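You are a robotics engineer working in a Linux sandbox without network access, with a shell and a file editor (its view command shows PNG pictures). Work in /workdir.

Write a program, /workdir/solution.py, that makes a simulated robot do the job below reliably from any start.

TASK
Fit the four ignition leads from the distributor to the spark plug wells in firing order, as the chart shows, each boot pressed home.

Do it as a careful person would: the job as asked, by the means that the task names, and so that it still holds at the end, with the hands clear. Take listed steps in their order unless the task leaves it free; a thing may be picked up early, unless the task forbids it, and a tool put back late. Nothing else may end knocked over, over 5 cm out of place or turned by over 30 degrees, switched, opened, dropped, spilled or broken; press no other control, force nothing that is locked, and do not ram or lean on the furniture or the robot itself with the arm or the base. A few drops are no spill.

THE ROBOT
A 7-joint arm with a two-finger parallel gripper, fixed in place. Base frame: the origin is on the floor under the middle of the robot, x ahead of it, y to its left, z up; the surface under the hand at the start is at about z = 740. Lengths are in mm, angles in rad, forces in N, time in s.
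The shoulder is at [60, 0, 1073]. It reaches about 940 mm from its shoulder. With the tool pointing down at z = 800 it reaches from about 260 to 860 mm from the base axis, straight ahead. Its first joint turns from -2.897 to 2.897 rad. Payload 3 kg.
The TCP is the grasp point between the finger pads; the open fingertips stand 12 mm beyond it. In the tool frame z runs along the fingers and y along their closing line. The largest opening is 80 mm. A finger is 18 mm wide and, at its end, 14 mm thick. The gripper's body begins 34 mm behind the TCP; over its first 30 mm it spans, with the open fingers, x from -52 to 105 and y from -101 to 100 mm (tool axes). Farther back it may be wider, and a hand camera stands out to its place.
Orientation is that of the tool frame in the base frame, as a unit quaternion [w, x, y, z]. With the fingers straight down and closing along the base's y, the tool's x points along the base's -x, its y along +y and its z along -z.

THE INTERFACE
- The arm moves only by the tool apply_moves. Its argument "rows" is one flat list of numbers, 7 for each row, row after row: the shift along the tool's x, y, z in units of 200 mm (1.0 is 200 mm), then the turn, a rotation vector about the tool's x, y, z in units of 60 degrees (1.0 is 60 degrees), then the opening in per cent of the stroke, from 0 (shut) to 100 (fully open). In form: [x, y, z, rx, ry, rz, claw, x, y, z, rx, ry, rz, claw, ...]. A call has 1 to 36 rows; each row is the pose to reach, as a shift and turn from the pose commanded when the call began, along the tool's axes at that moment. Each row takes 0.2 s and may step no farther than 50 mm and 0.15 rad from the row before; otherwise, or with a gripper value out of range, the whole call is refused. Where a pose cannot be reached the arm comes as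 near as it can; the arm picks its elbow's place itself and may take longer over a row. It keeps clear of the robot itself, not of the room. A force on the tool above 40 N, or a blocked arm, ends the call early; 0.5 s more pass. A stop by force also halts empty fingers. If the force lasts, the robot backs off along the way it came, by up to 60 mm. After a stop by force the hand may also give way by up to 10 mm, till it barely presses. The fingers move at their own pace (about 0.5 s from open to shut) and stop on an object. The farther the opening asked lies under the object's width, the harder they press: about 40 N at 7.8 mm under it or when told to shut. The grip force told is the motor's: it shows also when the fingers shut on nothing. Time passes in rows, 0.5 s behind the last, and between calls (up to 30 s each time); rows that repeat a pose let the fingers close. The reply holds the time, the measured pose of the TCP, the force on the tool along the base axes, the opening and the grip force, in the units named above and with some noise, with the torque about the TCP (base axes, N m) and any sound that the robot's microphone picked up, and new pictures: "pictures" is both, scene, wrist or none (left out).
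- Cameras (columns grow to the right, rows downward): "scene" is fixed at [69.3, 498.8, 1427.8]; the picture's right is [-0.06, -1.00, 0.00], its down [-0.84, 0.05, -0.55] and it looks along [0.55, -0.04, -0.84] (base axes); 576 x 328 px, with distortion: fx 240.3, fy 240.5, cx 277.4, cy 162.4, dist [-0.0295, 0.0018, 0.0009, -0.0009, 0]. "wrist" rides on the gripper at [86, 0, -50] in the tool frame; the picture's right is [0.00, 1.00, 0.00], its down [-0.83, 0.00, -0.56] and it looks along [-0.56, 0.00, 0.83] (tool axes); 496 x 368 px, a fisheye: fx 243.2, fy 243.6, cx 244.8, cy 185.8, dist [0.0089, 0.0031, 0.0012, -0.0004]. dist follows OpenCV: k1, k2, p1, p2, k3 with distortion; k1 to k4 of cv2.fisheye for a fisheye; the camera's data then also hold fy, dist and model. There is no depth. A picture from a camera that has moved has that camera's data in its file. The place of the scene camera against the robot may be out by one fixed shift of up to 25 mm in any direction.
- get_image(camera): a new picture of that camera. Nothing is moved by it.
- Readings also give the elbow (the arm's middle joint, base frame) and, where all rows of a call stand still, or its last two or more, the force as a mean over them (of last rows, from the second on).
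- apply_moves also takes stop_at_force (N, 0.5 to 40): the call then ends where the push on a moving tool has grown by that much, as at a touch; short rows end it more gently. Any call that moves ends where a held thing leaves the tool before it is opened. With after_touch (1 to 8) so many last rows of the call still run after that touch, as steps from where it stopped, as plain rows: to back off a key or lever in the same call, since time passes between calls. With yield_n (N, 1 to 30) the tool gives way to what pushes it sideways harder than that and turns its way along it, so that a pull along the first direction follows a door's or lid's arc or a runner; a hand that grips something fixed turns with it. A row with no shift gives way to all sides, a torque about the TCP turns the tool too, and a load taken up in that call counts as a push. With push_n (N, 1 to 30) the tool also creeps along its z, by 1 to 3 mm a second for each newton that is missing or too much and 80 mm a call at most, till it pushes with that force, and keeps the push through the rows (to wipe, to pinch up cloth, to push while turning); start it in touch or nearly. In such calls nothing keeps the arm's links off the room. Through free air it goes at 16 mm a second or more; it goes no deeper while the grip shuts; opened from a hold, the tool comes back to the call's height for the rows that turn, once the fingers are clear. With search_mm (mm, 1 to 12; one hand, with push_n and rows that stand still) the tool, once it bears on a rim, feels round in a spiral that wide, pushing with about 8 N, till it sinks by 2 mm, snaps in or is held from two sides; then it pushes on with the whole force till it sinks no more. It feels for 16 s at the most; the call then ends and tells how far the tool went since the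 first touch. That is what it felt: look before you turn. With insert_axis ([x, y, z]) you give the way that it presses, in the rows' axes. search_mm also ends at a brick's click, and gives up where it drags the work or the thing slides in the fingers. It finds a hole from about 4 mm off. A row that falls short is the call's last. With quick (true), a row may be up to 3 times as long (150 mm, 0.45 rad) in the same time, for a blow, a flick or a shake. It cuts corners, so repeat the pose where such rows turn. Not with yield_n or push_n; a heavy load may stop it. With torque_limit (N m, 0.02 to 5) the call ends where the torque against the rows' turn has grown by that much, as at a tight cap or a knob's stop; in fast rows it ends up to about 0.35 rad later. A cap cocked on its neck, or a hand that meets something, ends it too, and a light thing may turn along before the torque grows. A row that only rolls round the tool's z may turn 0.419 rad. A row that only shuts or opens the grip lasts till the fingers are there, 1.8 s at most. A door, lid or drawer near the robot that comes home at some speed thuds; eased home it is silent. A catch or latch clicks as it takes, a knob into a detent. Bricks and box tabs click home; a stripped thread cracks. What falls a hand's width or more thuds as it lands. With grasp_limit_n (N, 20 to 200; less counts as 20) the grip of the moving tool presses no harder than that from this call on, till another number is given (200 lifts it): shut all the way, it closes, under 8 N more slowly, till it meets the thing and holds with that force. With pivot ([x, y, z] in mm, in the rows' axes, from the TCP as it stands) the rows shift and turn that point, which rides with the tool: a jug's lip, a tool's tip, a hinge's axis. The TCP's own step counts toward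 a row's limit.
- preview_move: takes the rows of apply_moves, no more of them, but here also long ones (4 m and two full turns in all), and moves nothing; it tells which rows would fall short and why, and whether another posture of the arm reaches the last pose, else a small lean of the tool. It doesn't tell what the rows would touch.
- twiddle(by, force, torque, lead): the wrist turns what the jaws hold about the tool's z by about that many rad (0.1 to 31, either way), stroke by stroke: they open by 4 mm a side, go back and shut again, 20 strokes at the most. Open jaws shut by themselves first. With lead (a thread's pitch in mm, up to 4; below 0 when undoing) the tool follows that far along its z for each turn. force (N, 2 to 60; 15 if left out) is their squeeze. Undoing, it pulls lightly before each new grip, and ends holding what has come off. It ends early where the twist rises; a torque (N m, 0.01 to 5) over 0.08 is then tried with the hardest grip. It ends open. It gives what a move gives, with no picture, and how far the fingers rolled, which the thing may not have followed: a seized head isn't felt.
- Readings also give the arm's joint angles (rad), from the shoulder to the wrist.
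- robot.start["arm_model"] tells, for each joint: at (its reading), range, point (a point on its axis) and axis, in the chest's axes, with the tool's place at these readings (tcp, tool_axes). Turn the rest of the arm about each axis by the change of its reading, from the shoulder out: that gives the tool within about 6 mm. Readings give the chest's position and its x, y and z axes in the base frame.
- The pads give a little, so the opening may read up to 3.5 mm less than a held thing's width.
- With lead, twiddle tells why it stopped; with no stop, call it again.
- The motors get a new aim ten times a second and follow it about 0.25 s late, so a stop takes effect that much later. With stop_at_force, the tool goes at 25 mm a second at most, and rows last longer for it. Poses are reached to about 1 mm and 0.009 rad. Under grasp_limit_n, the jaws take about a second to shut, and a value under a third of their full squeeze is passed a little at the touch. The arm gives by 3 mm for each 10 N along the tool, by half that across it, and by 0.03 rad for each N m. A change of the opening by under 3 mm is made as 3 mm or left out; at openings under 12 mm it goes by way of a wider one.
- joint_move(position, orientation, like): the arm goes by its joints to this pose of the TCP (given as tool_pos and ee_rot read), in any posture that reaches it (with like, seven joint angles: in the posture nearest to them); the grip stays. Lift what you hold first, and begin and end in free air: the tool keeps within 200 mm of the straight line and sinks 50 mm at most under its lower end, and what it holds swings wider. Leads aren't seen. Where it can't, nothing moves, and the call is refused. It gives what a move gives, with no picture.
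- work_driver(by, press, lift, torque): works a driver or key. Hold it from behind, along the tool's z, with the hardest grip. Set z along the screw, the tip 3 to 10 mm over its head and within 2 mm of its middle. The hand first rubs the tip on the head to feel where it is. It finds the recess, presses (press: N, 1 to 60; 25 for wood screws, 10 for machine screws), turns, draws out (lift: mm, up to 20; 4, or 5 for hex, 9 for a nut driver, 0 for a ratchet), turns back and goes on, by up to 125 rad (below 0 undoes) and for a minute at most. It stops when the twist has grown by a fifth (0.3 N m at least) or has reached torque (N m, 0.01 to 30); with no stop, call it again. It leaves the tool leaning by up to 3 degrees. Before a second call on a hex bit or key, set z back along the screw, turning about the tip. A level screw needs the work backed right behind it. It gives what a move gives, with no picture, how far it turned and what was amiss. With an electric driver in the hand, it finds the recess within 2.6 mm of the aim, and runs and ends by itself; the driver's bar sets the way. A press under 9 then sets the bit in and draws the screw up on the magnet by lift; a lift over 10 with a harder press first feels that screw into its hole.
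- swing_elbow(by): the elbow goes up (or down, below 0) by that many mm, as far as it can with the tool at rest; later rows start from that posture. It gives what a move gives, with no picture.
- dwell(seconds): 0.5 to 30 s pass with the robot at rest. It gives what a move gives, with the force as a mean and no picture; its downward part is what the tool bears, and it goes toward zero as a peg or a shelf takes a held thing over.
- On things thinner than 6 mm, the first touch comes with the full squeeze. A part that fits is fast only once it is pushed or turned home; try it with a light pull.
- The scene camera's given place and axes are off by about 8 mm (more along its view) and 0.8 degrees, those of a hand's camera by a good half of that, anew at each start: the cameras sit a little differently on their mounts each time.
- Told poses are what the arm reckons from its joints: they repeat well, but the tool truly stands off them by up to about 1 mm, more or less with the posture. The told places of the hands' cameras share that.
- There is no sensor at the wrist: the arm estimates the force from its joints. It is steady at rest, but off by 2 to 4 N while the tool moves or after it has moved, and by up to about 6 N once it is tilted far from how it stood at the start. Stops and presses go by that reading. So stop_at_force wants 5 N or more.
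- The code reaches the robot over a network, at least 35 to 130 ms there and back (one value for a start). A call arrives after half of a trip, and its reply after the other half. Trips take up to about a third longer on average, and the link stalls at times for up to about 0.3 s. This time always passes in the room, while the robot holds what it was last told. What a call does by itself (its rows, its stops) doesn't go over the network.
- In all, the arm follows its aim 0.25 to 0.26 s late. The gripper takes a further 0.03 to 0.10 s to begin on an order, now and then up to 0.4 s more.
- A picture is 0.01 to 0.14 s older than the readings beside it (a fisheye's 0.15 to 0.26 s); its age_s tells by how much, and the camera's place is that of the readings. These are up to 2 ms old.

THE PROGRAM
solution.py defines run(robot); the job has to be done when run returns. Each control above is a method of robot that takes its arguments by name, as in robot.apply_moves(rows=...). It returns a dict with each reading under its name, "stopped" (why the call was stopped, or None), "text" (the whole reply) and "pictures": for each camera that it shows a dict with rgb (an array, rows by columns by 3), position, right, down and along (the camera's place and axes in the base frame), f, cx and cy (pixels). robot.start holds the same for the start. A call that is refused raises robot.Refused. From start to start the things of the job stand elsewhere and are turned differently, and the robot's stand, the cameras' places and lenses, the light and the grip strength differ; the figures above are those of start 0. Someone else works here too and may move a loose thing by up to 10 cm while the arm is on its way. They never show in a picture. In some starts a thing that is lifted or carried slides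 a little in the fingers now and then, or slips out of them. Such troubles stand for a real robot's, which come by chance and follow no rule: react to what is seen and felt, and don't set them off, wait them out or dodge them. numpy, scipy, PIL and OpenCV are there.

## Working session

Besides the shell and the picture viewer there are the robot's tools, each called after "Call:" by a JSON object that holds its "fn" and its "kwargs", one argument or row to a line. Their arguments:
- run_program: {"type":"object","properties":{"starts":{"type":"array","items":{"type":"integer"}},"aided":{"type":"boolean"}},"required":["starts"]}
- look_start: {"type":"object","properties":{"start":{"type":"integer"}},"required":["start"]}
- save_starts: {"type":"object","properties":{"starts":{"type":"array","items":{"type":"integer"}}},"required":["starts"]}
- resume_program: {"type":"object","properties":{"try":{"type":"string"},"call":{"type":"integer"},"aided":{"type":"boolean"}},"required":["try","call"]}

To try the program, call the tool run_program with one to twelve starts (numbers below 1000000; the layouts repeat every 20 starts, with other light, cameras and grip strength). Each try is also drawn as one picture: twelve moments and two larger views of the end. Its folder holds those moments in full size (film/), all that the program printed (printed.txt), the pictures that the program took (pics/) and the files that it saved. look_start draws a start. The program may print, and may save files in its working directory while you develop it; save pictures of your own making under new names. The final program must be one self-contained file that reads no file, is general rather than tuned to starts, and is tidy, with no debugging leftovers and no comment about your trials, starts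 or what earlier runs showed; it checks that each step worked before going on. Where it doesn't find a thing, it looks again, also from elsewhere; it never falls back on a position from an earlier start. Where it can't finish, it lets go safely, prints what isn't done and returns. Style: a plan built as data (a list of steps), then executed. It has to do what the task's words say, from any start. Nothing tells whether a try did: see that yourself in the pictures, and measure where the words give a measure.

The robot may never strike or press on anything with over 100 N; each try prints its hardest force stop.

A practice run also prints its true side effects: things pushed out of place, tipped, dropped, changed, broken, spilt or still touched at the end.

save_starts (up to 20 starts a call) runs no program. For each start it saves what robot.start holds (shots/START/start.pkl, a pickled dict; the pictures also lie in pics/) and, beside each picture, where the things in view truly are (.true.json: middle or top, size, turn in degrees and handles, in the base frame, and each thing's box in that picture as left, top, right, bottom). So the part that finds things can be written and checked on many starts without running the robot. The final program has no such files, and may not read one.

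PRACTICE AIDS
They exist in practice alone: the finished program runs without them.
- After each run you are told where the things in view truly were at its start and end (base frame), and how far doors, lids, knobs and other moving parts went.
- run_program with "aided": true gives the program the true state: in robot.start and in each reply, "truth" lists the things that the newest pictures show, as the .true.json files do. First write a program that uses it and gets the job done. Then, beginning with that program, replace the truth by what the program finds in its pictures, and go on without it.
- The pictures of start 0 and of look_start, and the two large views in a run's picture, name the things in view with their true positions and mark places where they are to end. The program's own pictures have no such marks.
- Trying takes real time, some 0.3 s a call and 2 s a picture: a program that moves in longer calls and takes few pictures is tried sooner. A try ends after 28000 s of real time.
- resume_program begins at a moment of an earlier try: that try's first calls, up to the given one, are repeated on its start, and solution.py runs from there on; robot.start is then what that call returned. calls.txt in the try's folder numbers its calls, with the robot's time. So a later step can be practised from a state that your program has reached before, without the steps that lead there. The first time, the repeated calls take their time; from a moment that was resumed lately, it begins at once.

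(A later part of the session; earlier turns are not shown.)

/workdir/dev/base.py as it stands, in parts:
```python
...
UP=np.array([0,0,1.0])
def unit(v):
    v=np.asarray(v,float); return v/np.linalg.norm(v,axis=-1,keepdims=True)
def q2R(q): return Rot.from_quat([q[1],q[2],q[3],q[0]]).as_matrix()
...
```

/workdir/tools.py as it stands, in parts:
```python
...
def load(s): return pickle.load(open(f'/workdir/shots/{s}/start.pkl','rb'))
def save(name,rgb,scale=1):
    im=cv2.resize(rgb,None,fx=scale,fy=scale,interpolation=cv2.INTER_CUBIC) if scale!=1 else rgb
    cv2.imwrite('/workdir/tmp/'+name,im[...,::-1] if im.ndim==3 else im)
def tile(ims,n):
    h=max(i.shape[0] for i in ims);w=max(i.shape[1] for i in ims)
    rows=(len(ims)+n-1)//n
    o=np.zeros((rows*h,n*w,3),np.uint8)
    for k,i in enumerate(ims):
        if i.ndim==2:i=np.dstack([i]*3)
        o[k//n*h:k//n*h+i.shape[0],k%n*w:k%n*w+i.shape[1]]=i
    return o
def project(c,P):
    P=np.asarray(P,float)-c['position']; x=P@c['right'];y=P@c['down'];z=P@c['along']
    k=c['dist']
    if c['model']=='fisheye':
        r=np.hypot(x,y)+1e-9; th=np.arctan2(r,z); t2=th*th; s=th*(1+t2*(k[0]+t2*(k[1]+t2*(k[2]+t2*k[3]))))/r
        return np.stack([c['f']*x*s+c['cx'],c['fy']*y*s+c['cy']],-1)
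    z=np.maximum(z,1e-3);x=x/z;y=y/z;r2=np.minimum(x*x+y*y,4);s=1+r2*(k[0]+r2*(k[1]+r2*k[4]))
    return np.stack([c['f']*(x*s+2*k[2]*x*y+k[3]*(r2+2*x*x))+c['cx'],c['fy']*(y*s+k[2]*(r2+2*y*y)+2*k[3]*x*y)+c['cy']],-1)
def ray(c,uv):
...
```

Call:
{"fn": "run_program", "kwargs": {
  "starts": [0],
  "aided": true
}}

```text
start 0: the program ran to its end; ended at 34 s after 31 calls; force stops 0; side effects: none; picture: runs/002_start0/film.png
truly, at the start (base frame, mm): ignition lead middle [193.0, 645.0, 744.0]; spark plug boot middle [80.0, 620.0, 749.0], turned -66.0 degrees; distributor boot middle [105.0, 581.0, 748.0], turned -67.0 degrees; ignition lead middle [165.0, 548.0, 744.0]; spark plug boot middle [55.0, 512.0, 749.0], turned -60.0 degrees; distributor boot middle [83.0, 475.0, 748.0], turned -60.0 degrees; ignition lead middle [439.0, 231.0, 789.0]; spark plug boot middle [376.0, 167.0, 750.0], turned -38.0 degrees; distributor boot middle [416.0, 143.0, 748.0], turned -38.0 degrees; ignition lead middle [591.0, 43.0, 744.0]; spark plug boot middle [476.0, 47.0, 749.0], turned -81.0 degrees; distributor boot middle [490.0, 3.0, 748.0], turned -81.0 degrees
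truly, at the end (base frame, mm): ignition lead middle [193.0, 645.0, 744.0]; spark plug boot middle [80.0, 620.0, 749.0], turned -66.0 degrees; distributor boot middle [105.0, 581.0, 748.0], turned -67.0 degrees; ignition lead middle [165.0, 548.0, 744.0]; spark plug boot middle [55.0, 512.0, 749.0], turned -60.0 degrees; distributor boot middle [83.0, 475.0, 748.0], turned -60.0 degrees; ignition lead middle [439.0, 231.0, 789.0]; spark plug boot middle [376.0, 167.0, 750.0], turned -38.0 degrees; distributor boot middle [416.0, 143.0, 748.0], turned -38.0 degrees; ignition lead middle [591.0, 43.0, 744.0]; spark plug boot middle [476.0, 47.0, 749.0], turned -81.0 degrees; distributor boot middle [490.0, 3.0, 748.0], turned -81.0 degrees
437. 1036.] err [-0.7  0.2  0.8] 0.003 None F [-0.5, 0.0, -0.2] w 80.0 0.0 q [0.597, 0.515, 0.342, 1.428, -0.077, 1.815, 0.166] t 2.4
move [385. 396. 922.] err [-0.3  0.2  0.4] 0.003 None F [-0.4, -0.2, -0.5] w 80.0 0.2 q [0.562, 0.454, 0.339, 1.831, -0.072, 1.473, 0.159] t 4.0
move [328. 339. 944.] err [-0.4 -0.7  0. ] 0.006 None F [-0.4, -0.5, 0.2] w 80.0 0.1 q [0.529, -0.148, 0.379, 2.597, 0.094, 0.682, 0.049] t 5.9
move [365. 366. 949.] err [ 0.4 -0.1  0.2] 0.004 None F [-0.6, 0.3, 0.1] w 80.0 0.1 q [0.459, 0.094, 0.339, 2.265, 0.25, 1.049, 0.651] t 8.1
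move [355. 376. 949.] err [-0.4 -0.2  0.4] 0.007 None F [-1.3, -1.2, 0.7] w 80.0 0.2 q [0.52, 0.131, 0.457, 2.217, -0.274, 1.124, -0.431] t 11.6
move [448. 463. 911.] err [-1.1  0.4 -0.1] 0.003 None F [-0.2, -1.5, -0.1] w 80.0 0.0 q [0.569, 0.518, 0.342, 1.759, -0.157, 1.157, 0.188] t 13.8
move [410. 425. 925.] err [-0.2  0.3  0.3] 0.001 None F [-0.3, -0.5, 0.7] w 80.0 0.0 q [0.522, 0.157, 0.346, 2.393, -0.213, 0.346, 0.265] t 15.6
move [410. 425. 985.] err [-0.6 -0.6 -0. ] 0.004 None F [-0.4, -0.3, -0.1] w 80.0 0.0 q [0.497, 0.023, 0.386, 2.368, -0.072, 0.496, 0.157] t 16.8
move [433. 415. 925.] err [-0.9 -0.2 -0. ] 0.004 None F [-0.2, -0.5, -0.4] w 80.0 0.0 q [0.351, 0.199, 0.468, 2.321, 0.213, 0.464, -0.951] t 19.0
move [433. 415. 985.] err [-0.3 -1.1  0.2] 0.004 None F [0.1, 0.2, -1.5] w 80.0 0.1 q [0.33, 0.07, 0.482, 2.286, 0.26, 0.618, -0.962] t 20.2
move [356. 425. 842.] err [-0.8 -0.3 -0.1] 0.005 None F [0.3, 0.5, -0.2] w 80.0 0.0 q [0.628, 0.602, 0.339, 1.836, -0.094, 1.319, 0.236] t 22.7
move [356. 425. 902.] err [-0.2 -0.4  0.8] 0.004 None F [-0.9, 0.0, 0.1] w 80.0 0.1 q [0.613, 0.497, 0.358, 1.827, -0.063, 1.429, 0.223] t 24.0
move [298. 309. 899.] err [-0.7 -1.   0.1] 0.005 None F [0.0, -0.2, -1.0] w 80.0 0.2 q [0.101, -0.134, 0.841, 3.033, -0.052, -0.321, 0.232] t 26.4
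move [298. 309. 979.] err [-0.  -0.3  0.7] 0.002 None F [-0.7, -0.3, 0.0] w 80.0 0.1 q [0.881, -0.457, -0.077, 3.004, -0.538, 0.082, 0.543] t 27.9
move [582.  37. 908.] err [-0.6 -0.2 -0.6] 0.006 None F [-0.1, 1.3, -0.2] w 80.0 0.2 q [0.763, 0.644, -0.791, 1.778, 0.325, 1.515, -0.337] t 30.5
move [525.  32. 788.] err [ 0.3 -0.4 -0.4] 0.003 None F [-1.0, 0.6, 0.2] w 80.0 0.0 q [0.778, 0.738, -0.717, 2.009, 0.431, 1.218, -0.391] t 32.1
move [534.  33. 789.] err [-0.3  0.2  0.1] 0.004 None F [-0.9, -0.5, -0.6] w 80.0 0.1 q [0.695, 0.857, -0.672, 1.799, 0.38, 1.475, -0.365] t 33.3
{'stopped': None, 'text': 'taken', 'taken': ''}
```

```bash
cd /workdir && ls -R runs/002_start0 | head -80; head -c 1500 runs/002_start0/printed.txt; cat runs/002_start0/calls.txt | head -5; python3 -c "
from tools import *
L=pickle.load(open('runs/002_start0/log.pkl','rb'))
save('a.png',tile([d['rgb'] for d in L[:4]],2),2)
save('b.png',tile([d['rgb'] for d in L[5:9]],2),2)
save('c.png',tile([d['rgb'] for d in L[9:13]],2),2)
for d in L: print(d['tag'],d['truth'] and [t['name'] for t in d['truth']])
"
```

```text
runs/002_start0:
calls.txt
film
film.png
log.pkl
pics
printed.txt
solution.py

runs/002_start0/film:
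00_0s.png
01_6s.png
02_6s.png
03_12s.png
04_17s.png
05_23s.png
06_23s.png
07_28s.png
08_33s.png
09_34s.png
10_34s.png
11_34s.png

runs/002_start0/pics:
000_scene.json
000_scene.png
000_wrist.json
000_wrist.png
002_wrist.json
002_wrist.png
004_wrist.json
004_wrist.png
007_wrist.json
007_wrist.png
009_wrist.json
009_wrist.png
012_wrist.json
012_wrist.png
014_wrist.json
014_wrist.png
016_wrist.json
016_wrist.png
020_wrist.json
020_wrist.png
024_wrist.json
024_wrist.png
027_wrist.json
027_wrist.png
031_wrist.json
031_wrist.png
033_wrist.json
033_wrist.png
036_wrist.json
036_wrist.png
037_scene.json
037_scene.png
['Refused', '__class__', '__copy__', '__deepcopy__', '__delattr__', '__dict__', '__dir__', '__doc__', '__eq__', '__firstlineno__', '__format__', '__ge__', '__getattr__', '__getattribute__', '__getstate__', '__gt__', '__hash__', '__init__', '__init_subclass__', '__le__', '__lt__', '__module__', '__ne__', '__new__', '__reduce__', '__reduce_ex__', '__repr__', '__setattr__', '__sizeof__', '__static_attributes__', '__str__', '__subclasshook__', '__weakref__', '_answer', '_n', 'start']
move [ 424.  437. 1036.] err [-0.7  0.2  0.8] 0.003 None F [-0.5, 0.0, -0.2] w 80.0 0.0 q [0.597, 0.515, 0.342, 1.428, -0.077, 1.815, 0.166] t 2.4
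move [385. 396. 922.] err [-0.3  0.2  0.4] 0.003 None F [-0.4, -0.2, -0.5] w 80.0 0.2 q [0.562, 0.454, 0.339, 1.831, -0.072, 1.473, 0.159] t 4.0
move [328. 339. 944.] err [-0.4 -0.7  0. ] 0.006 None F [-0.4, -0.5, 0.2] w 80.0 0.1 q [0.529, -0.148, 0.379, 2.597, 0.094, 0.682, 0.049] t 5.9
move [365. 366. 949.] err [ 0.4 -0.1  0.2] 0.004 None F [-0.6, 0.3, 0.1] w 80.0 0.1 q [0.459, 0.094, 0.339, 2.265, 0.25, 1.049, 0.651] t 8.1
move [355. 376. 949.] err [-0.4 -0.2  0.4] 0.007 None F [-1.3, -1.2, 0.7] w 80.0 0.2 q [0.52, 0.131, 0.457, 2.217, -0.274, 1.124, -0.431] t 11.6
move [448. 463. 911.] err [-1.1  0.4 -0.1] 0.003 None F [-0.2, -1.5, -0.1] w 80.0 0.0 q [0.569, 0.518, 0.342, 1.759, -0.157, 1.157, 0.188] t 13.8
move [410. 425. 925.] err [-0.2  0.3  0.3] 0.001 None F [-0.3, -0.5, 0.7] w 80.0 0.0 q [0.522, 0.157, 0.346, 2.393, -0.213, 0.346, 0.265] t 15.6
mo1 2.4 s apply_moves
2 2.5 s get_image
3 4.0 s apply_moves
4 4.2 s get_image
5 5.9 s apply_moves
eng0 ['ignition lead', 'spark plug boot', 'distributor boot', 'ignition lead', 'spark plug boot', 'distributor boot', 'ignition lead', 'spark plug boot', 'distributor boot', 'ignition lead', 'spark plug boot', 'distributor boot', 'firing order chart']
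eng1 ['ignition lead', 'spark plug boot', 'distributor boot', 'ignition lead', 'spark plug boot', 'distributor boot', 'ignition lead', 'spark plug boot', 'distributor boot', 'ignition lead', 'spark plug boot', 'distributor boot', 'firing order chart']
eng2 ['ignition lead', 'spark plug boot', 'distributor boot', 'ignition lead', 'spark plug boot', 'distributor boot', 'ignition lead', 'spark plug boot', 'distributor boot', 'ignition lead', 'spark plug boot', 'distributor boot', 'firing order chart']
eng3 ['ignition lead', 'spark plug boot', 'distributor boot', 'ignition lead', 'spark plug boot', 'distributor boot', 'ignition lead', 'spark plug boot', 'distributor boot', 'ignition lead', 'spark plug boot', 'distributor boot', 'firing order chart']
eng4 ['ignition lead', 'spark plug boot', 'distributor boot', 'ignition lead', 'spark plug boot', 'distributor boot', 'ignition lead', 'spark plug boot', 'distributor boot', 'ignition lead', 'spark plug boot', 'distributor boot', 'firing order chart']
dist0 ['ignition lead', 'spark plug boot', 'distributor boot', 'ignition lead', 'spark plug boot', 'distributor boot', 'ignition lead', 'spark plug boot', 'distributor boot', 'ignition lead', 'spark plug boot', 'distributor boot', 'firing order chart']
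dist1 ['ignition lead', 'spark plug boot', 'distributor boot', 'ignition lead', 'spark plug boot', 'distributor boot', 'ignition lead', 'spark plug boot', 'distributor boot', 'ignition lead', 'spark plug boot', 'distributor boot', 'firing order chart']
dist2 ['ignition lead', 'spark plug boot', 'distributor boot', 'ignition lead', 'spark plug boot', 'distributor boot', 'ignition lead', 'spark plug boot', 'distributor boot', 'ignition lead', 'spark plug boot', 'distributor boot', 'firing order chart']
well ['ignition lead', 'spark plug boot', 'distributor boot', 'ignition lead', 'spark plug boot', 'distributor boot', 'ignition lead', 'spark plug boot', 'distributor boot', 'ignition lead', 'spark plug boot', 'distributor boot', 'firing order chart']
side ['ignition lead', 'spark plug boot', 'distributor boot', 'ignition lead', 'spark plug boot', 'distributor boot', 'ignition lead', 'spark plug boot', 'distributor boot', 'ignition lead', 'spark plug boot', 'distributor boot', 'firing order chart']
boot0 ['ignition lead', 'spark plug boot', 'distributor boot', 'ignition lead', 'spark plug boot', 'distributor boot', 'ignition lead', 'spark plug boot', 'distributor boot', 'ignition lead', 'spark plug boot', 'distributor boot']
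boot1 ['ignition lead', 'spark plug boot', 'distributor boot', 'ignition lead', 'spark plug boot', 'distributor boot', 'ignition lead', 'spark plug boot', 'distributor boot', 'ignition lead', 'spark plug boot', 'distributor boot']
boot2 ['ignition lead', 'spark plug boot', 'distributor boot', 'ignition lead', 'spark plug boot', 'distributor boot', 'ignition lead', 'spark plug boot', 'distributor boot', 'ignition lead', 'spark plug boot', 'distributor boot']
scene ['ignition lead', 'spark plug boot', 'distributor boot', 'ignition lead', 'spark plug boot', 'distributor boot', 'ignition lead', 'spark plug boot', 'distributor boot', 'ignition lead', 'spark plug boot', 'distributor boot']
```

View /workdir/runs/002_start0/film.png

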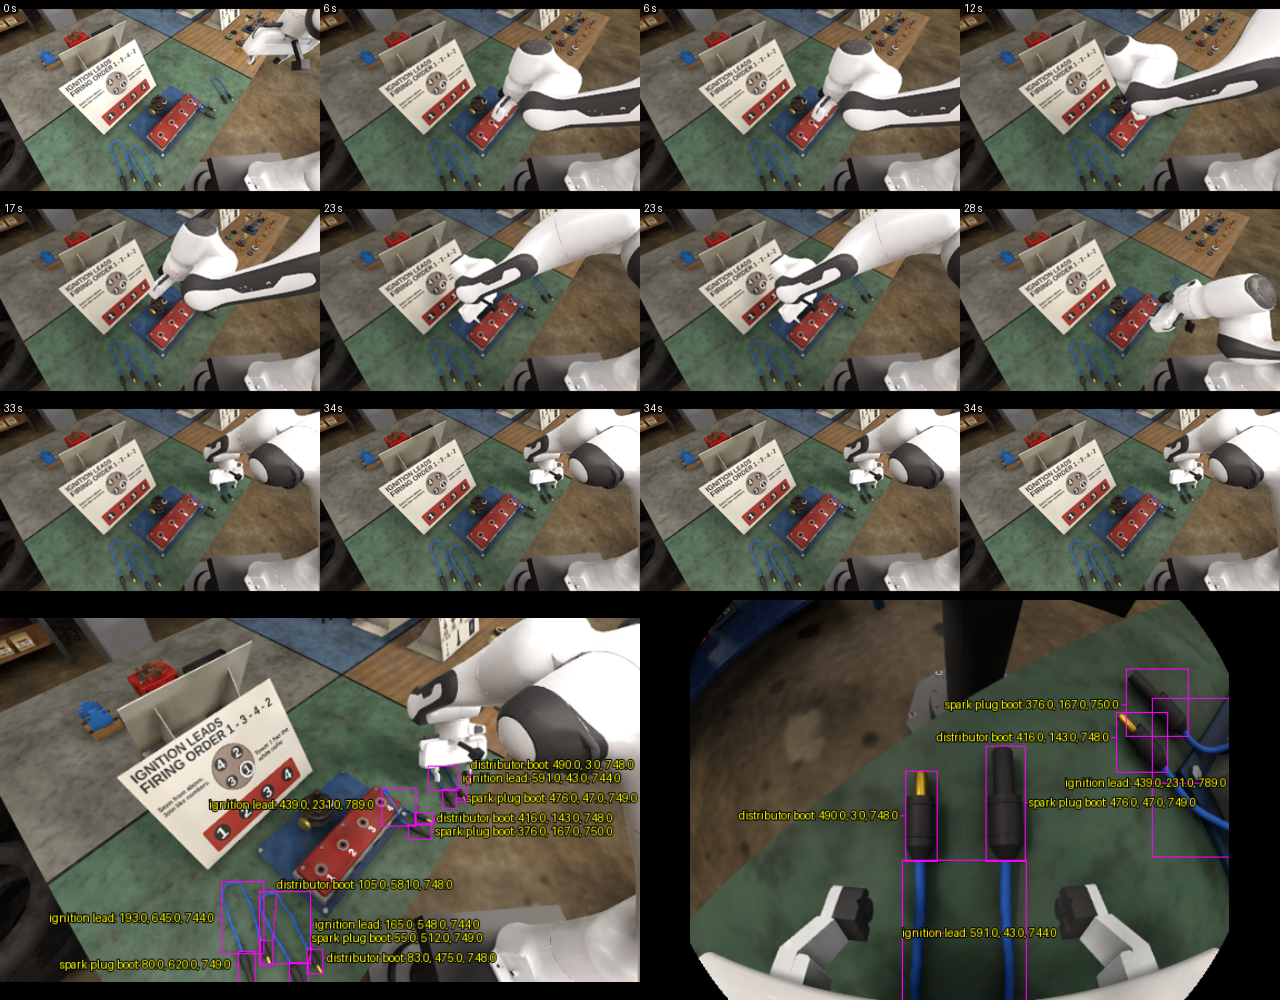

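View /workdir/tmp/a.png

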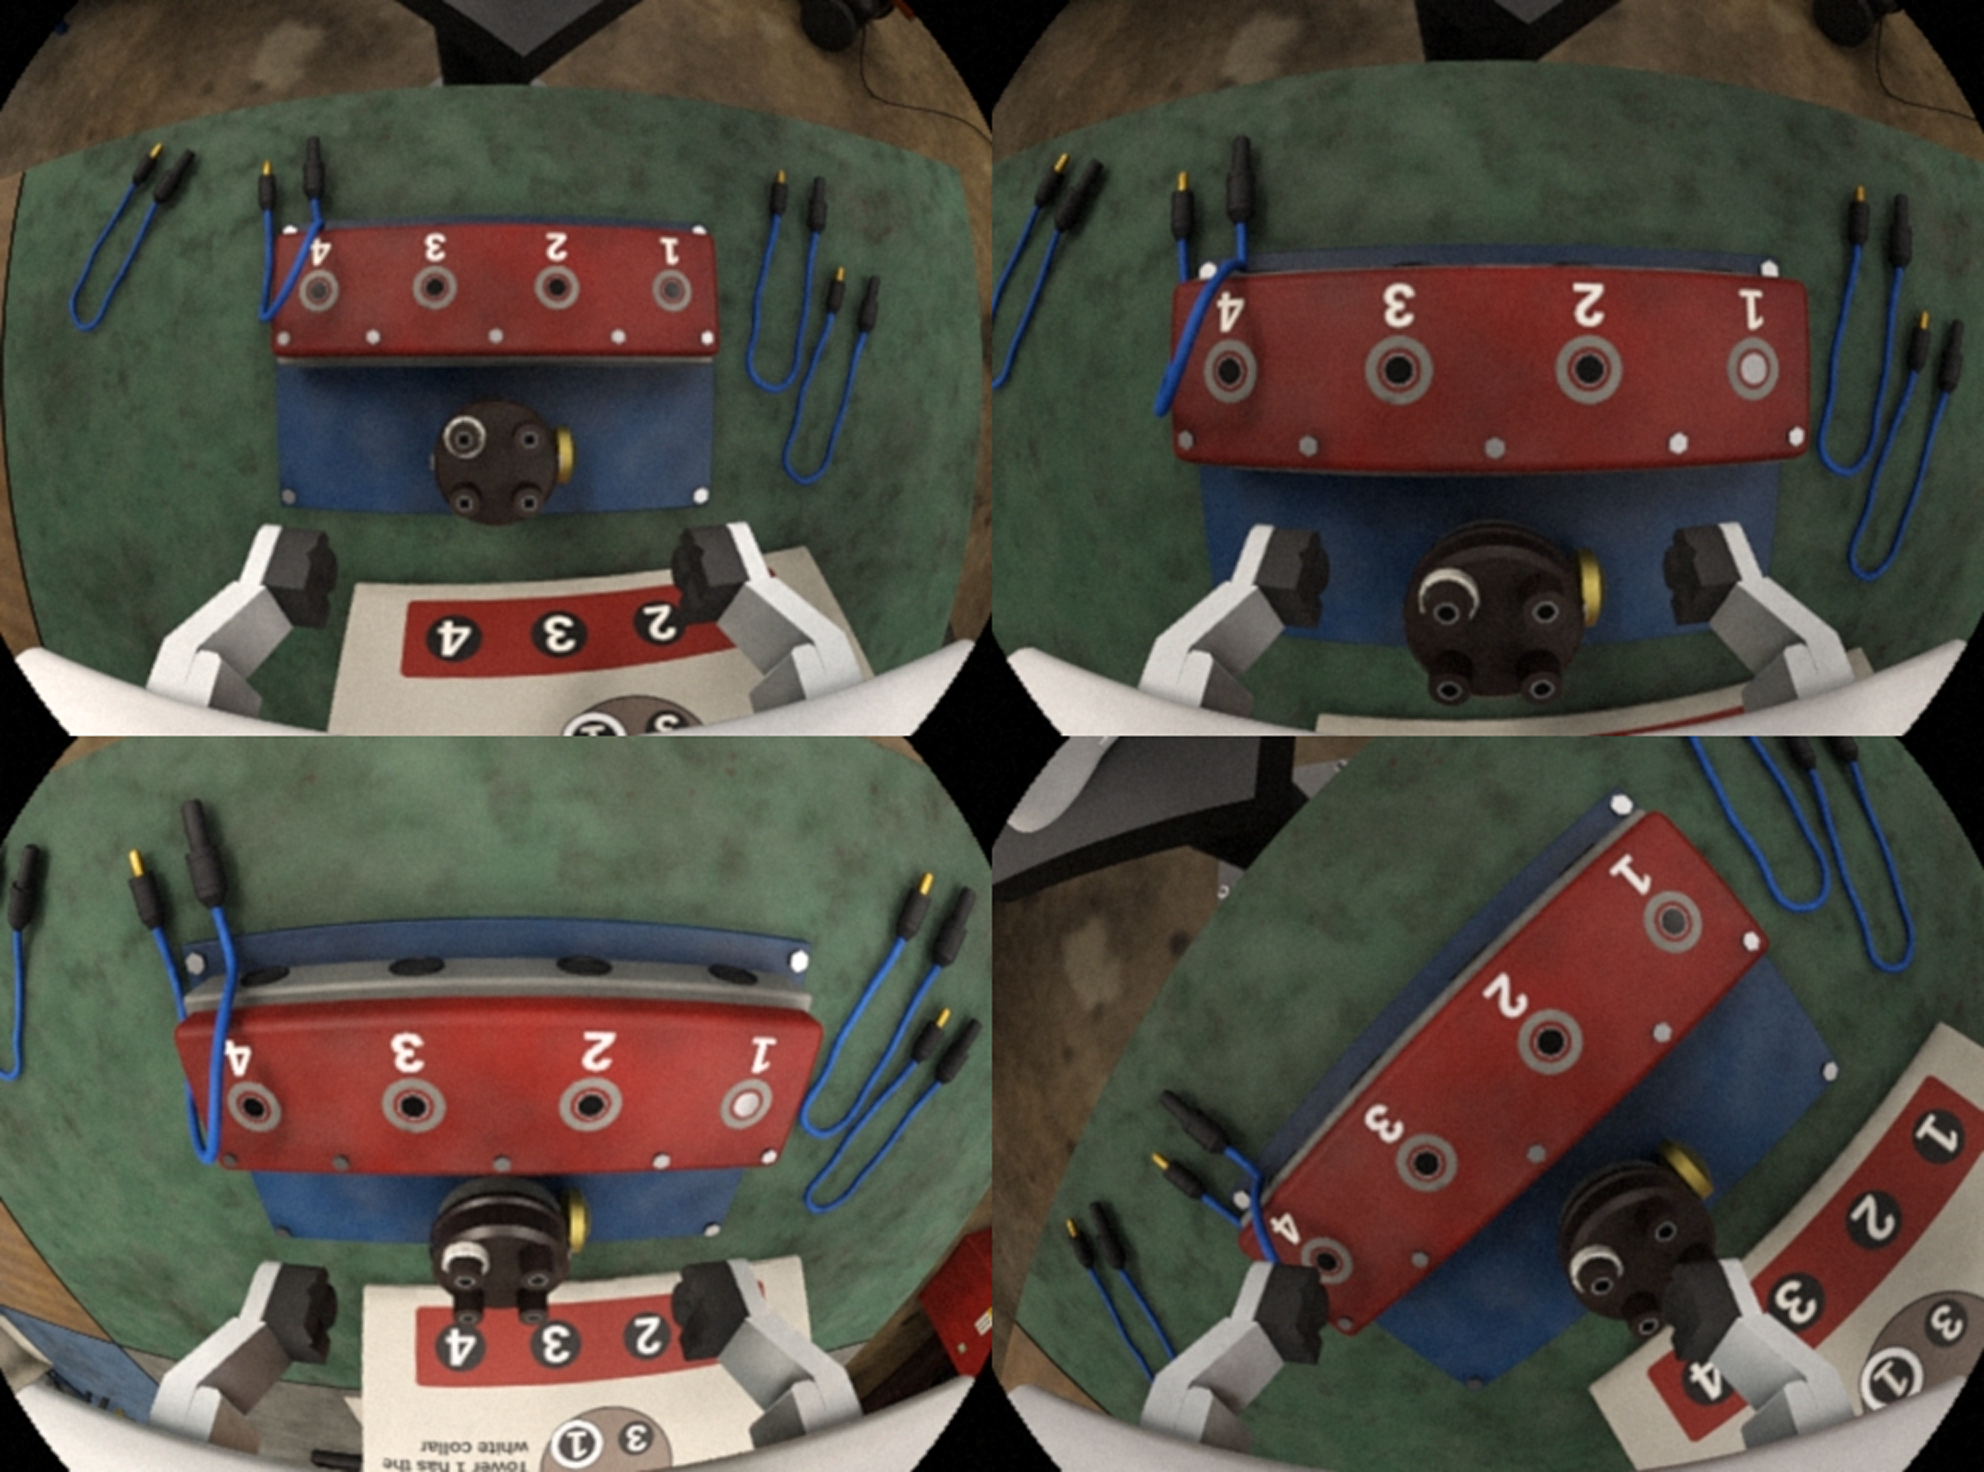

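View /workdir/tmp/b.png

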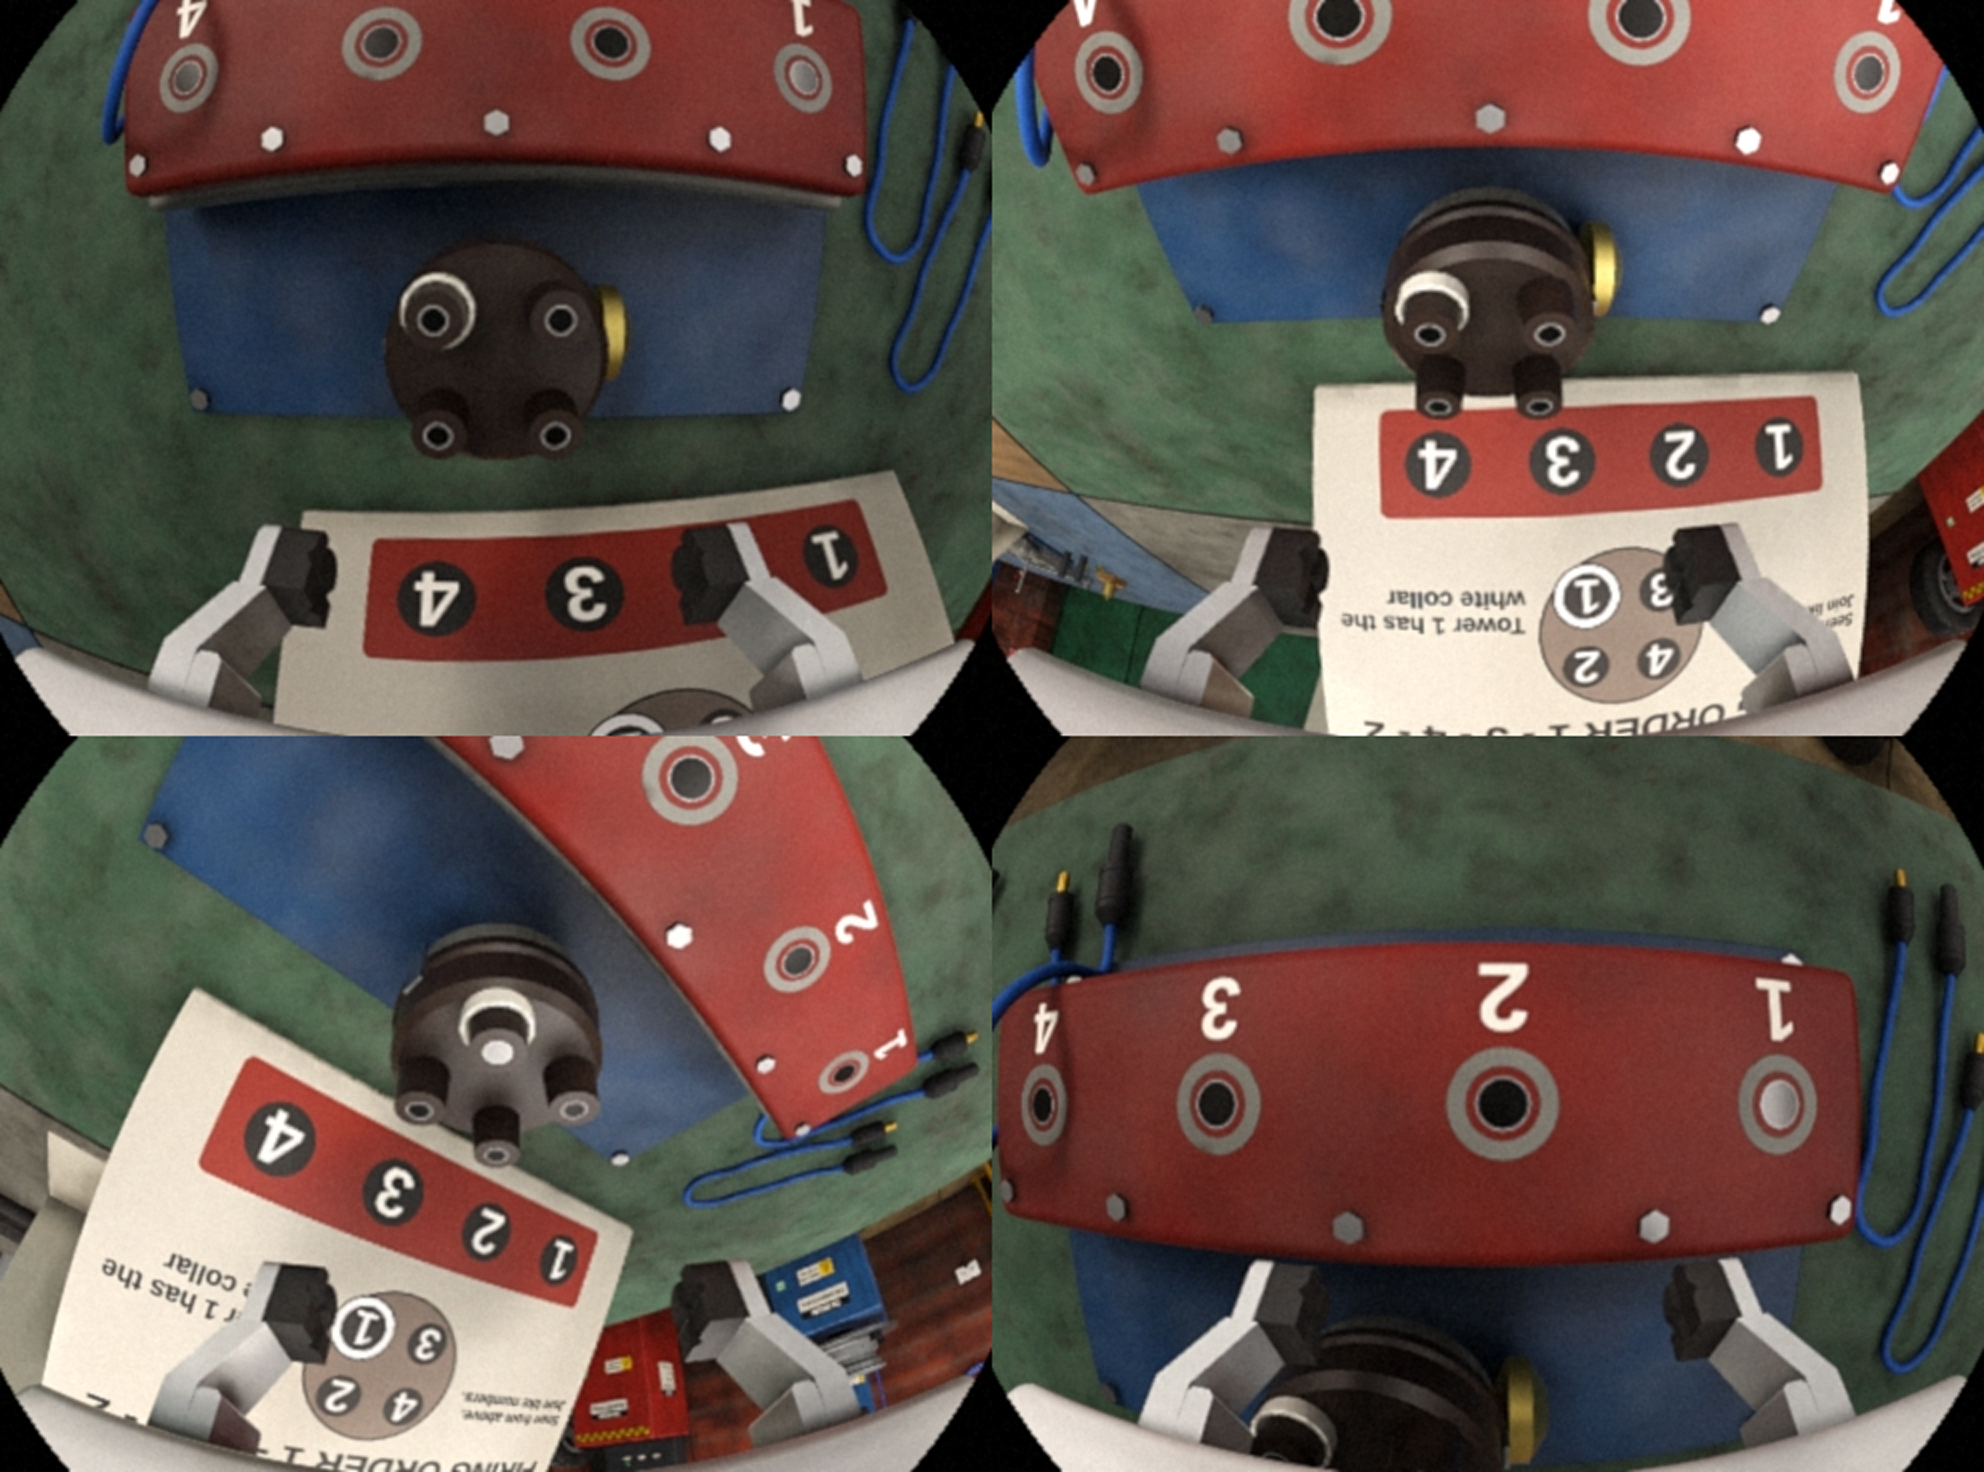

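View /workdir/tmp/c.png

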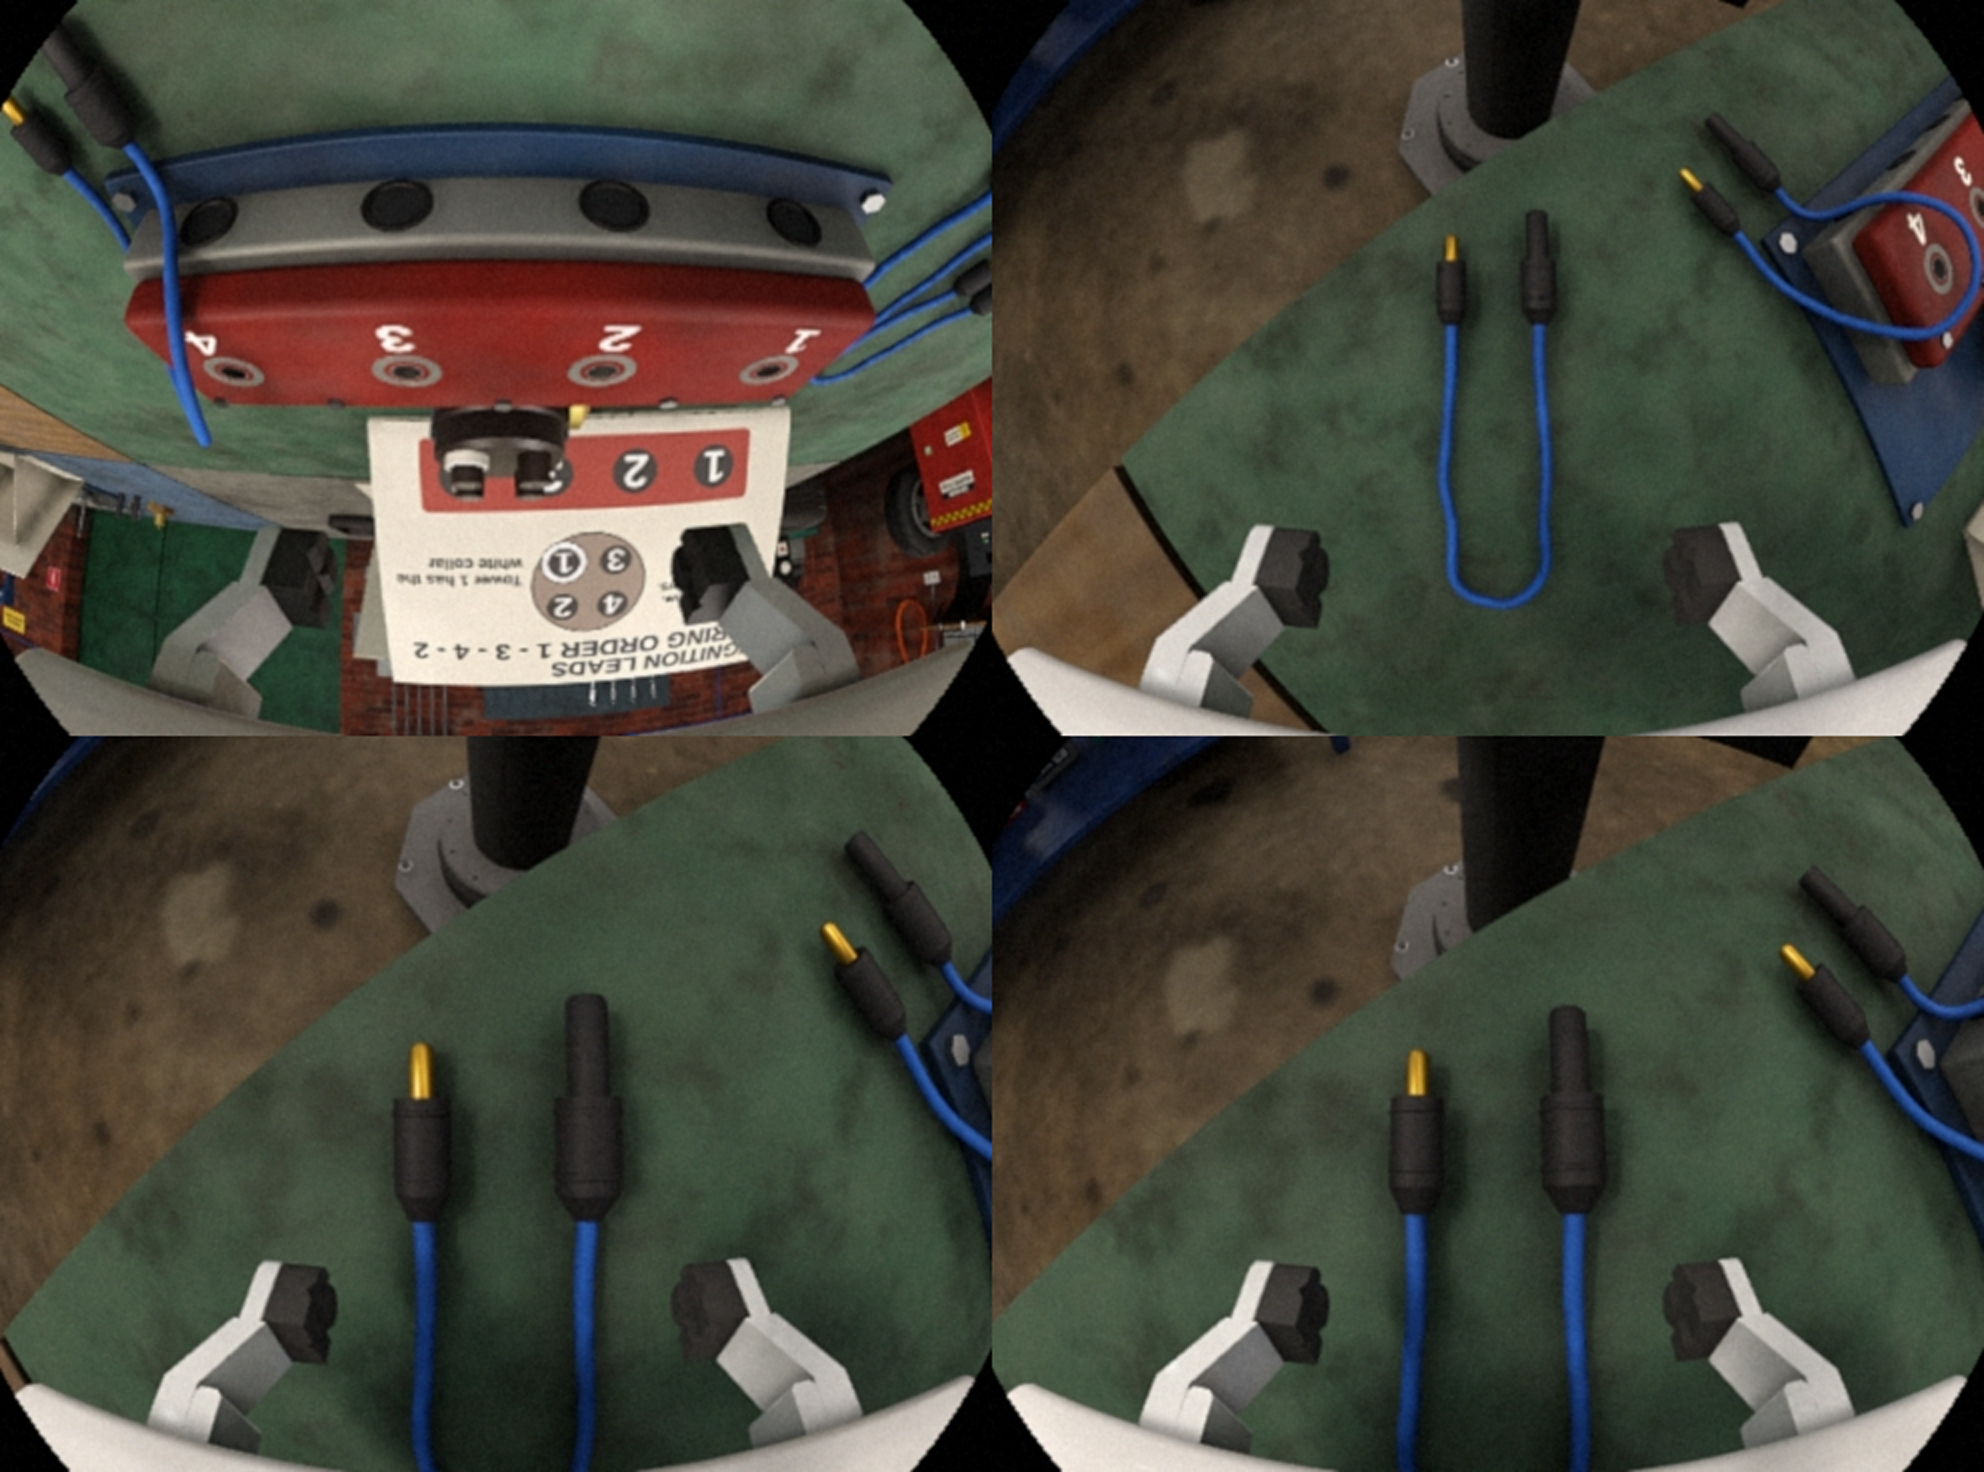

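```bash
cd /workdir && cat > dev/ba0.py <<'E'
import sys; sys.path.insert(0,'/workdir'); sys.path.insert(0,'/workdir/dev')
from tools import *; from base import *
from scipy.optimize import least_squares
L=pickle.load(open('runs/002_start0/log.pkl','rb'))
V={d['tag']:d for d in L}
off={'eng0':(0,0),'eng1':(992,0),'eng2':(0,736),'eng3':(992,736),'dist0':(0,0),'dist1':(992,0),'dist2':(0,736),'well':(992,736),'side':(0,0),'boot0':(992,0),'boot1':(0,736),'boot2':(992,736)}
O={'w1':{'eng0':(671,290),'eng1':(1753,369),'eng2':(746,1104),'eng3':(1672,921),'dist0':(803,77),'dist1':(1867,71),'dist2':(843,1072),'well':(1777,1103),'side':(768,371)},
'w2':{'eng0':(556,287),'eng1':(1589,369),'eng2':(590,1105),'eng3':(1550,1042),'dist0':(611,42),'dist1':(1639,16),'dist2':(797,959),'well':(1502,1104),'side':(602,371)},
'w3':{'eng0':(434,287),'eng1':(1399,369),'eng2':(413,1105),'eng3':(1426,1163),'dist0':(381,43),'dist1':(1340,16),'dist2':(690,777),'well':(1217,1104),'side':(406,371)},
'w4':{'eng0':(318,290),'eng1':(1229,370),'eng2':(254,1106),'eng3':(1325,1262),'dist0':(188,78),'dist1':(1108,72),'well':(1043,1105),'side':(235,372),'boot0':(1938,268)},
't1':{'eng0':(464,440),'eng1':(1445,612),'eng2':(464,1281),'eng3':(1602,1285),'dist0':(432,319),'dist1':(1429,334),'dist2':(496,1051)},
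't3':{'eng0':(529,440),'eng1':(1545,611),'eng2':(538,1280),'eng3':(1666,1230),'dist0':(561,319),'dist1':(1549,333),'dist2':(574,1110)},
't2':{'eng0':(464,504),'eng1':(1448,690),'eng2':(467,1318),'eng3':(1647,1326),'dist0':(438,435),'dist1':(1439,406),'dist2':(418,1111)},
't4':{'eng0':(528,504),'eng1':(1542,689),'eng2':(534,1318),'dist0':(555,435),'dist1':(1539,405),'dist2':(496,1155)},
'bL':{'eng0':(707,338),'eng1':(1796,436),'eng2':(769,1156),'eng3':(1751,940),'dist0':(853,164),'dist1':(1889,173),'well':(1840,1210)},
'bM':{'eng0':(495,336),'eng1':(1494,448),'eng2':(502,1164),'eng3':(1536,1154),'dist0':(496,122),'dist1':(1490,118),'well':(1348,1227)},
'pFL':{'eng0':(700,495),'eng2':(712,1229),'eng3':(1830,1070),'dist0':(791,399),'dist1':(1770,314),'dist2':(620,1159)},
'pNL':{'eng1':(1769,269),'eng2':(799,960),'eng3':(1621,804),'side':(873,203)},
'pNR':{'eng1':(1208,269),'eng2':(195,961),'eng3':(1241,1199),'side':(124,203),'boot0':(1789,243),'boot1':(960,1050)},
'pin':{'boot0':(1451,236),'boot1':(422,1043),'boot2':(1417,1050),'eng0':(158,145),'eng3':(1071,1220)},
'chR':{'eng0':(356,584),'dist0':(303,512),'dist1':(1315,388),'dist2':(196,990),'side':(368,420),'eng2':(364,1288)},
'chL':{'eng0':(804,547),'dist0':(893,472),'dist1':(1857,374),'dist2':(632,1226),'side':(789,408),'eng2':(804,1258)},
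}
names=list(O)
def cal(c,x):
    A=np.array([c['right'],c['down'],c['along']]).T; c=dict(c); c['position']=c['position']+A@x[:3]; A=A@Rot.from_rotvec(x[3:6]).as_matrix(); c['right'],c['down'],c['along']=A.T; c['f']*=1+x[6]; c['fy']*=1+x[6]; return c
def px(v,p): return (np.array(p)-off[v]+.5)/2-.5
def tri(o,x=np.zeros(7)):
    A=np.zeros((3,3));b=np.zeros(3)
    for v,p in o.items():
        c=cal(V[v],x);r=ray(c,px(v,p));M=np.eye(3)-np.outer(r,r);A+=M;b+=M@c['position']
    return np.linalg.solve(A,b)
def res(x):
    C={v:cal(V[v],x) for v in off};P=x[7:].reshape(-1,3)
    return np.concatenate([project(C[v],P[i])-px(v,p) for i,n in enumerate(names) for v,p in O[n].items()]+[[x[6]*10]])
r=least_squares(res,np.concatenate([np.zeros(7)]+[tri(O[n]) for n in names]),loss='soft_l1')
X=r.x[:7];P=dict(zip(names,r.x[7:].reshape(-1,3)))
c=np.mean([P['w%d'%i] for i in range(1,5)],0);u=unit((P['w4']-P['w1'])*[1,1,0]);v=np.cross(UP,u)
if __name__=='__main__':
    print(X,np.std(r.fun),np.sqrt(np.diag(np.linalg.inv(r.jac.T@r.jac)))[:7]*np.std(r.fun))
    for n,p in P.items(): print(n,p.round(1),np.round([(p-c)@u,(p-c)@v,p[2]],1))
    for d in L[:-1]:
        R=q2R(d['read']['ee_rot']);print((R.T@(d['position']-d['read']['tool_pos'])).round(2),(R.T@d['along']).round(4),(R.T@d['right']).round(4))
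    print([t for t in L[0]['truth'] if 'chart' in t['name']])
    for n,o in {'chTR':{'side':(395,680)}}.items(): pass
    def rect(tag,z,ur,vr,s,cc=c,uu=u,vv=v):
        U,W=np.meshgrid(np.arange(*ur,1/s),np.arange(vr[1],vr[0],-1/s));G=cc*[1,1,0]+U[...,None]*uu+W[...,None]*vv+UP*z
        m=project(cal(V[tag],X),G).astype(np.float32);im=cv2.remap(V[tag]['rgb'],m[...,0],m[...,1],cv2.INTER_CUBIC)
        im=np.clip(im*1.5,0,255).astype(np.uint8)
        im[::10*s,::3]=255;im[::3,::10*s]=255
        return im
    save('a.png',tile([rect('eng1',c[2],(-180,180),(-70,70),4),rect('eng0',745,(-180,180),(-80,200),4)],1))
    b=np.array([483,25,748.]);a=np.radians(9);uu=np.array([np.cos(a),np.sin(a),0]);vv=np.cross(UP,uu)
    save('b.png',tile([rect('boot1',749,(-50,50),(-40,40),10,b,uu,vv),rect('dist0',P['t1'][2],(-50,50),(70,170),10)],2))
E
python3 dev/ba0.py
```

```text
[-4.38862165e+00 -3.82620584e+00 -4.98740665e+00  3.47169079e-03
 -4.65773961e-03  3.25018902e-03  4.04759776e-03] 0.5360234490900089 [0.30661187 0.24862606 0.5343585  0.00089674 0.00105203 0.00081927
 0.00240781]
w1 [263.  450.3 810. ] [-122.8   -0.   810. ]
w2 [320.8 392.6 809.9] [-4.120e+01  1.000e-01  8.099e+02]
w3 [378.6 334.7 809.4] [ 40.7  -0.  809.4]
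w4 [436.9 276.4 809. ] [123.2  -0.  809. ]
t1 [433.2 418.4 836.3] [ 20.2  97.8 836.3]
t3 [404.7 446.8 836.4] [-20.1  97.7 836.4]
t2 [461.4 446.7 836.6] [ 20.1 137.7 836.6]
t4 [433.1 475.  836.3] [-20.  137.8 836.3]
bL [268.7 491.3 812.9] [-147.7   33.1  812.9]
bM [373.1 386.9 812.6] [-1.000e-01  3.300e+01  8.126e+02]
pFL [340.5 599.9 751.9] [-173.7  160.6  751.9]
pNL [183.6 442.7 753.5] [-173.6  -61.5  753.5]
pNR [429.1 197.5 752.6] [173.4 -61.3 752.6]
pin [464.9  -1.3 747.7] [ 339.3 -176.6  747.7]
chR [603.  447.5 745.5] [119.6 238.4 745.5]
chL [297.4 735.7 743.3] [-300.3  226.2  743.3]
[ 85.06   1.61 -49.55] [-5.602e-01 -7.000e-04  8.284e-01] [-1.e-04  1.e+00  6.e-04]
[ 85.38   1.58 -50.32] [-5.615e-01  3.000e-04  8.274e-01] [7.e-04 1.e+00 1.e-04]
[ 84.95   1.66 -50.47] [-0.5617  0.0012  0.8273] [2.6e-03 1.0e+00 3.0e-04]
[ 85.46   1.52 -50.03] [-5.635e-01  1.000e-04  8.262e-01] [7.e-04 1.e+00 4.e-04]
[ 85.3    1.56 -50.23] [-5.618e-01 -2.000e-04  8.273e-01] [0.0017 1.     0.0014]
[ 85.42   0.64 -50.02] [-5.617e-01  2.000e-04  8.274e-01] [0.0028 1.     0.0016]
[ 85.28   1.76 -50.47] [-5.604e-01 -2.000e-04  8.282e-01] [4.e-04 1.e+00 5.e-04]
[ 85.46   1.77 -50.22] [-5.611e-01 -1.000e-04  8.277e-01] [3.e-04 1.e+00 4.e-04]
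[ 85.03   1.71 -50.16] [-5.611e-01 -7.000e-04  8.278e-01] [0.0013 1.     0.0016]
[ 85.19   1.8  -50.14] [-5.624e-01  3.000e-04  8.268e-01] [-5.e-04  1.e+00 -8.e-04]
[ 85.42   0.83 -50.57] [-5.632e-01  7.000e-04  8.264e-01] [ 7.e-04  1.e+00 -3.e-04]
[ 86.16   1.6  -50.14] [-5.615e-01 -3.000e-04  8.275e-01] [0.0011 1.     0.0011]
[ 85.22   1.63 -50.3 ] [-5.625e-01 -7.000e-04  8.268e-01] [-1.3e-03  1.0e+00 -1.0e-04]
[{'name': 'firing order chart', 'centre': [516.0, 662.0, 873.0], 'size': [420.0, 193.0, 265.0], 'yaw': -43.0, 'tilt': 0, 'foot_top_z': [740.0, 1005.0]}]
```

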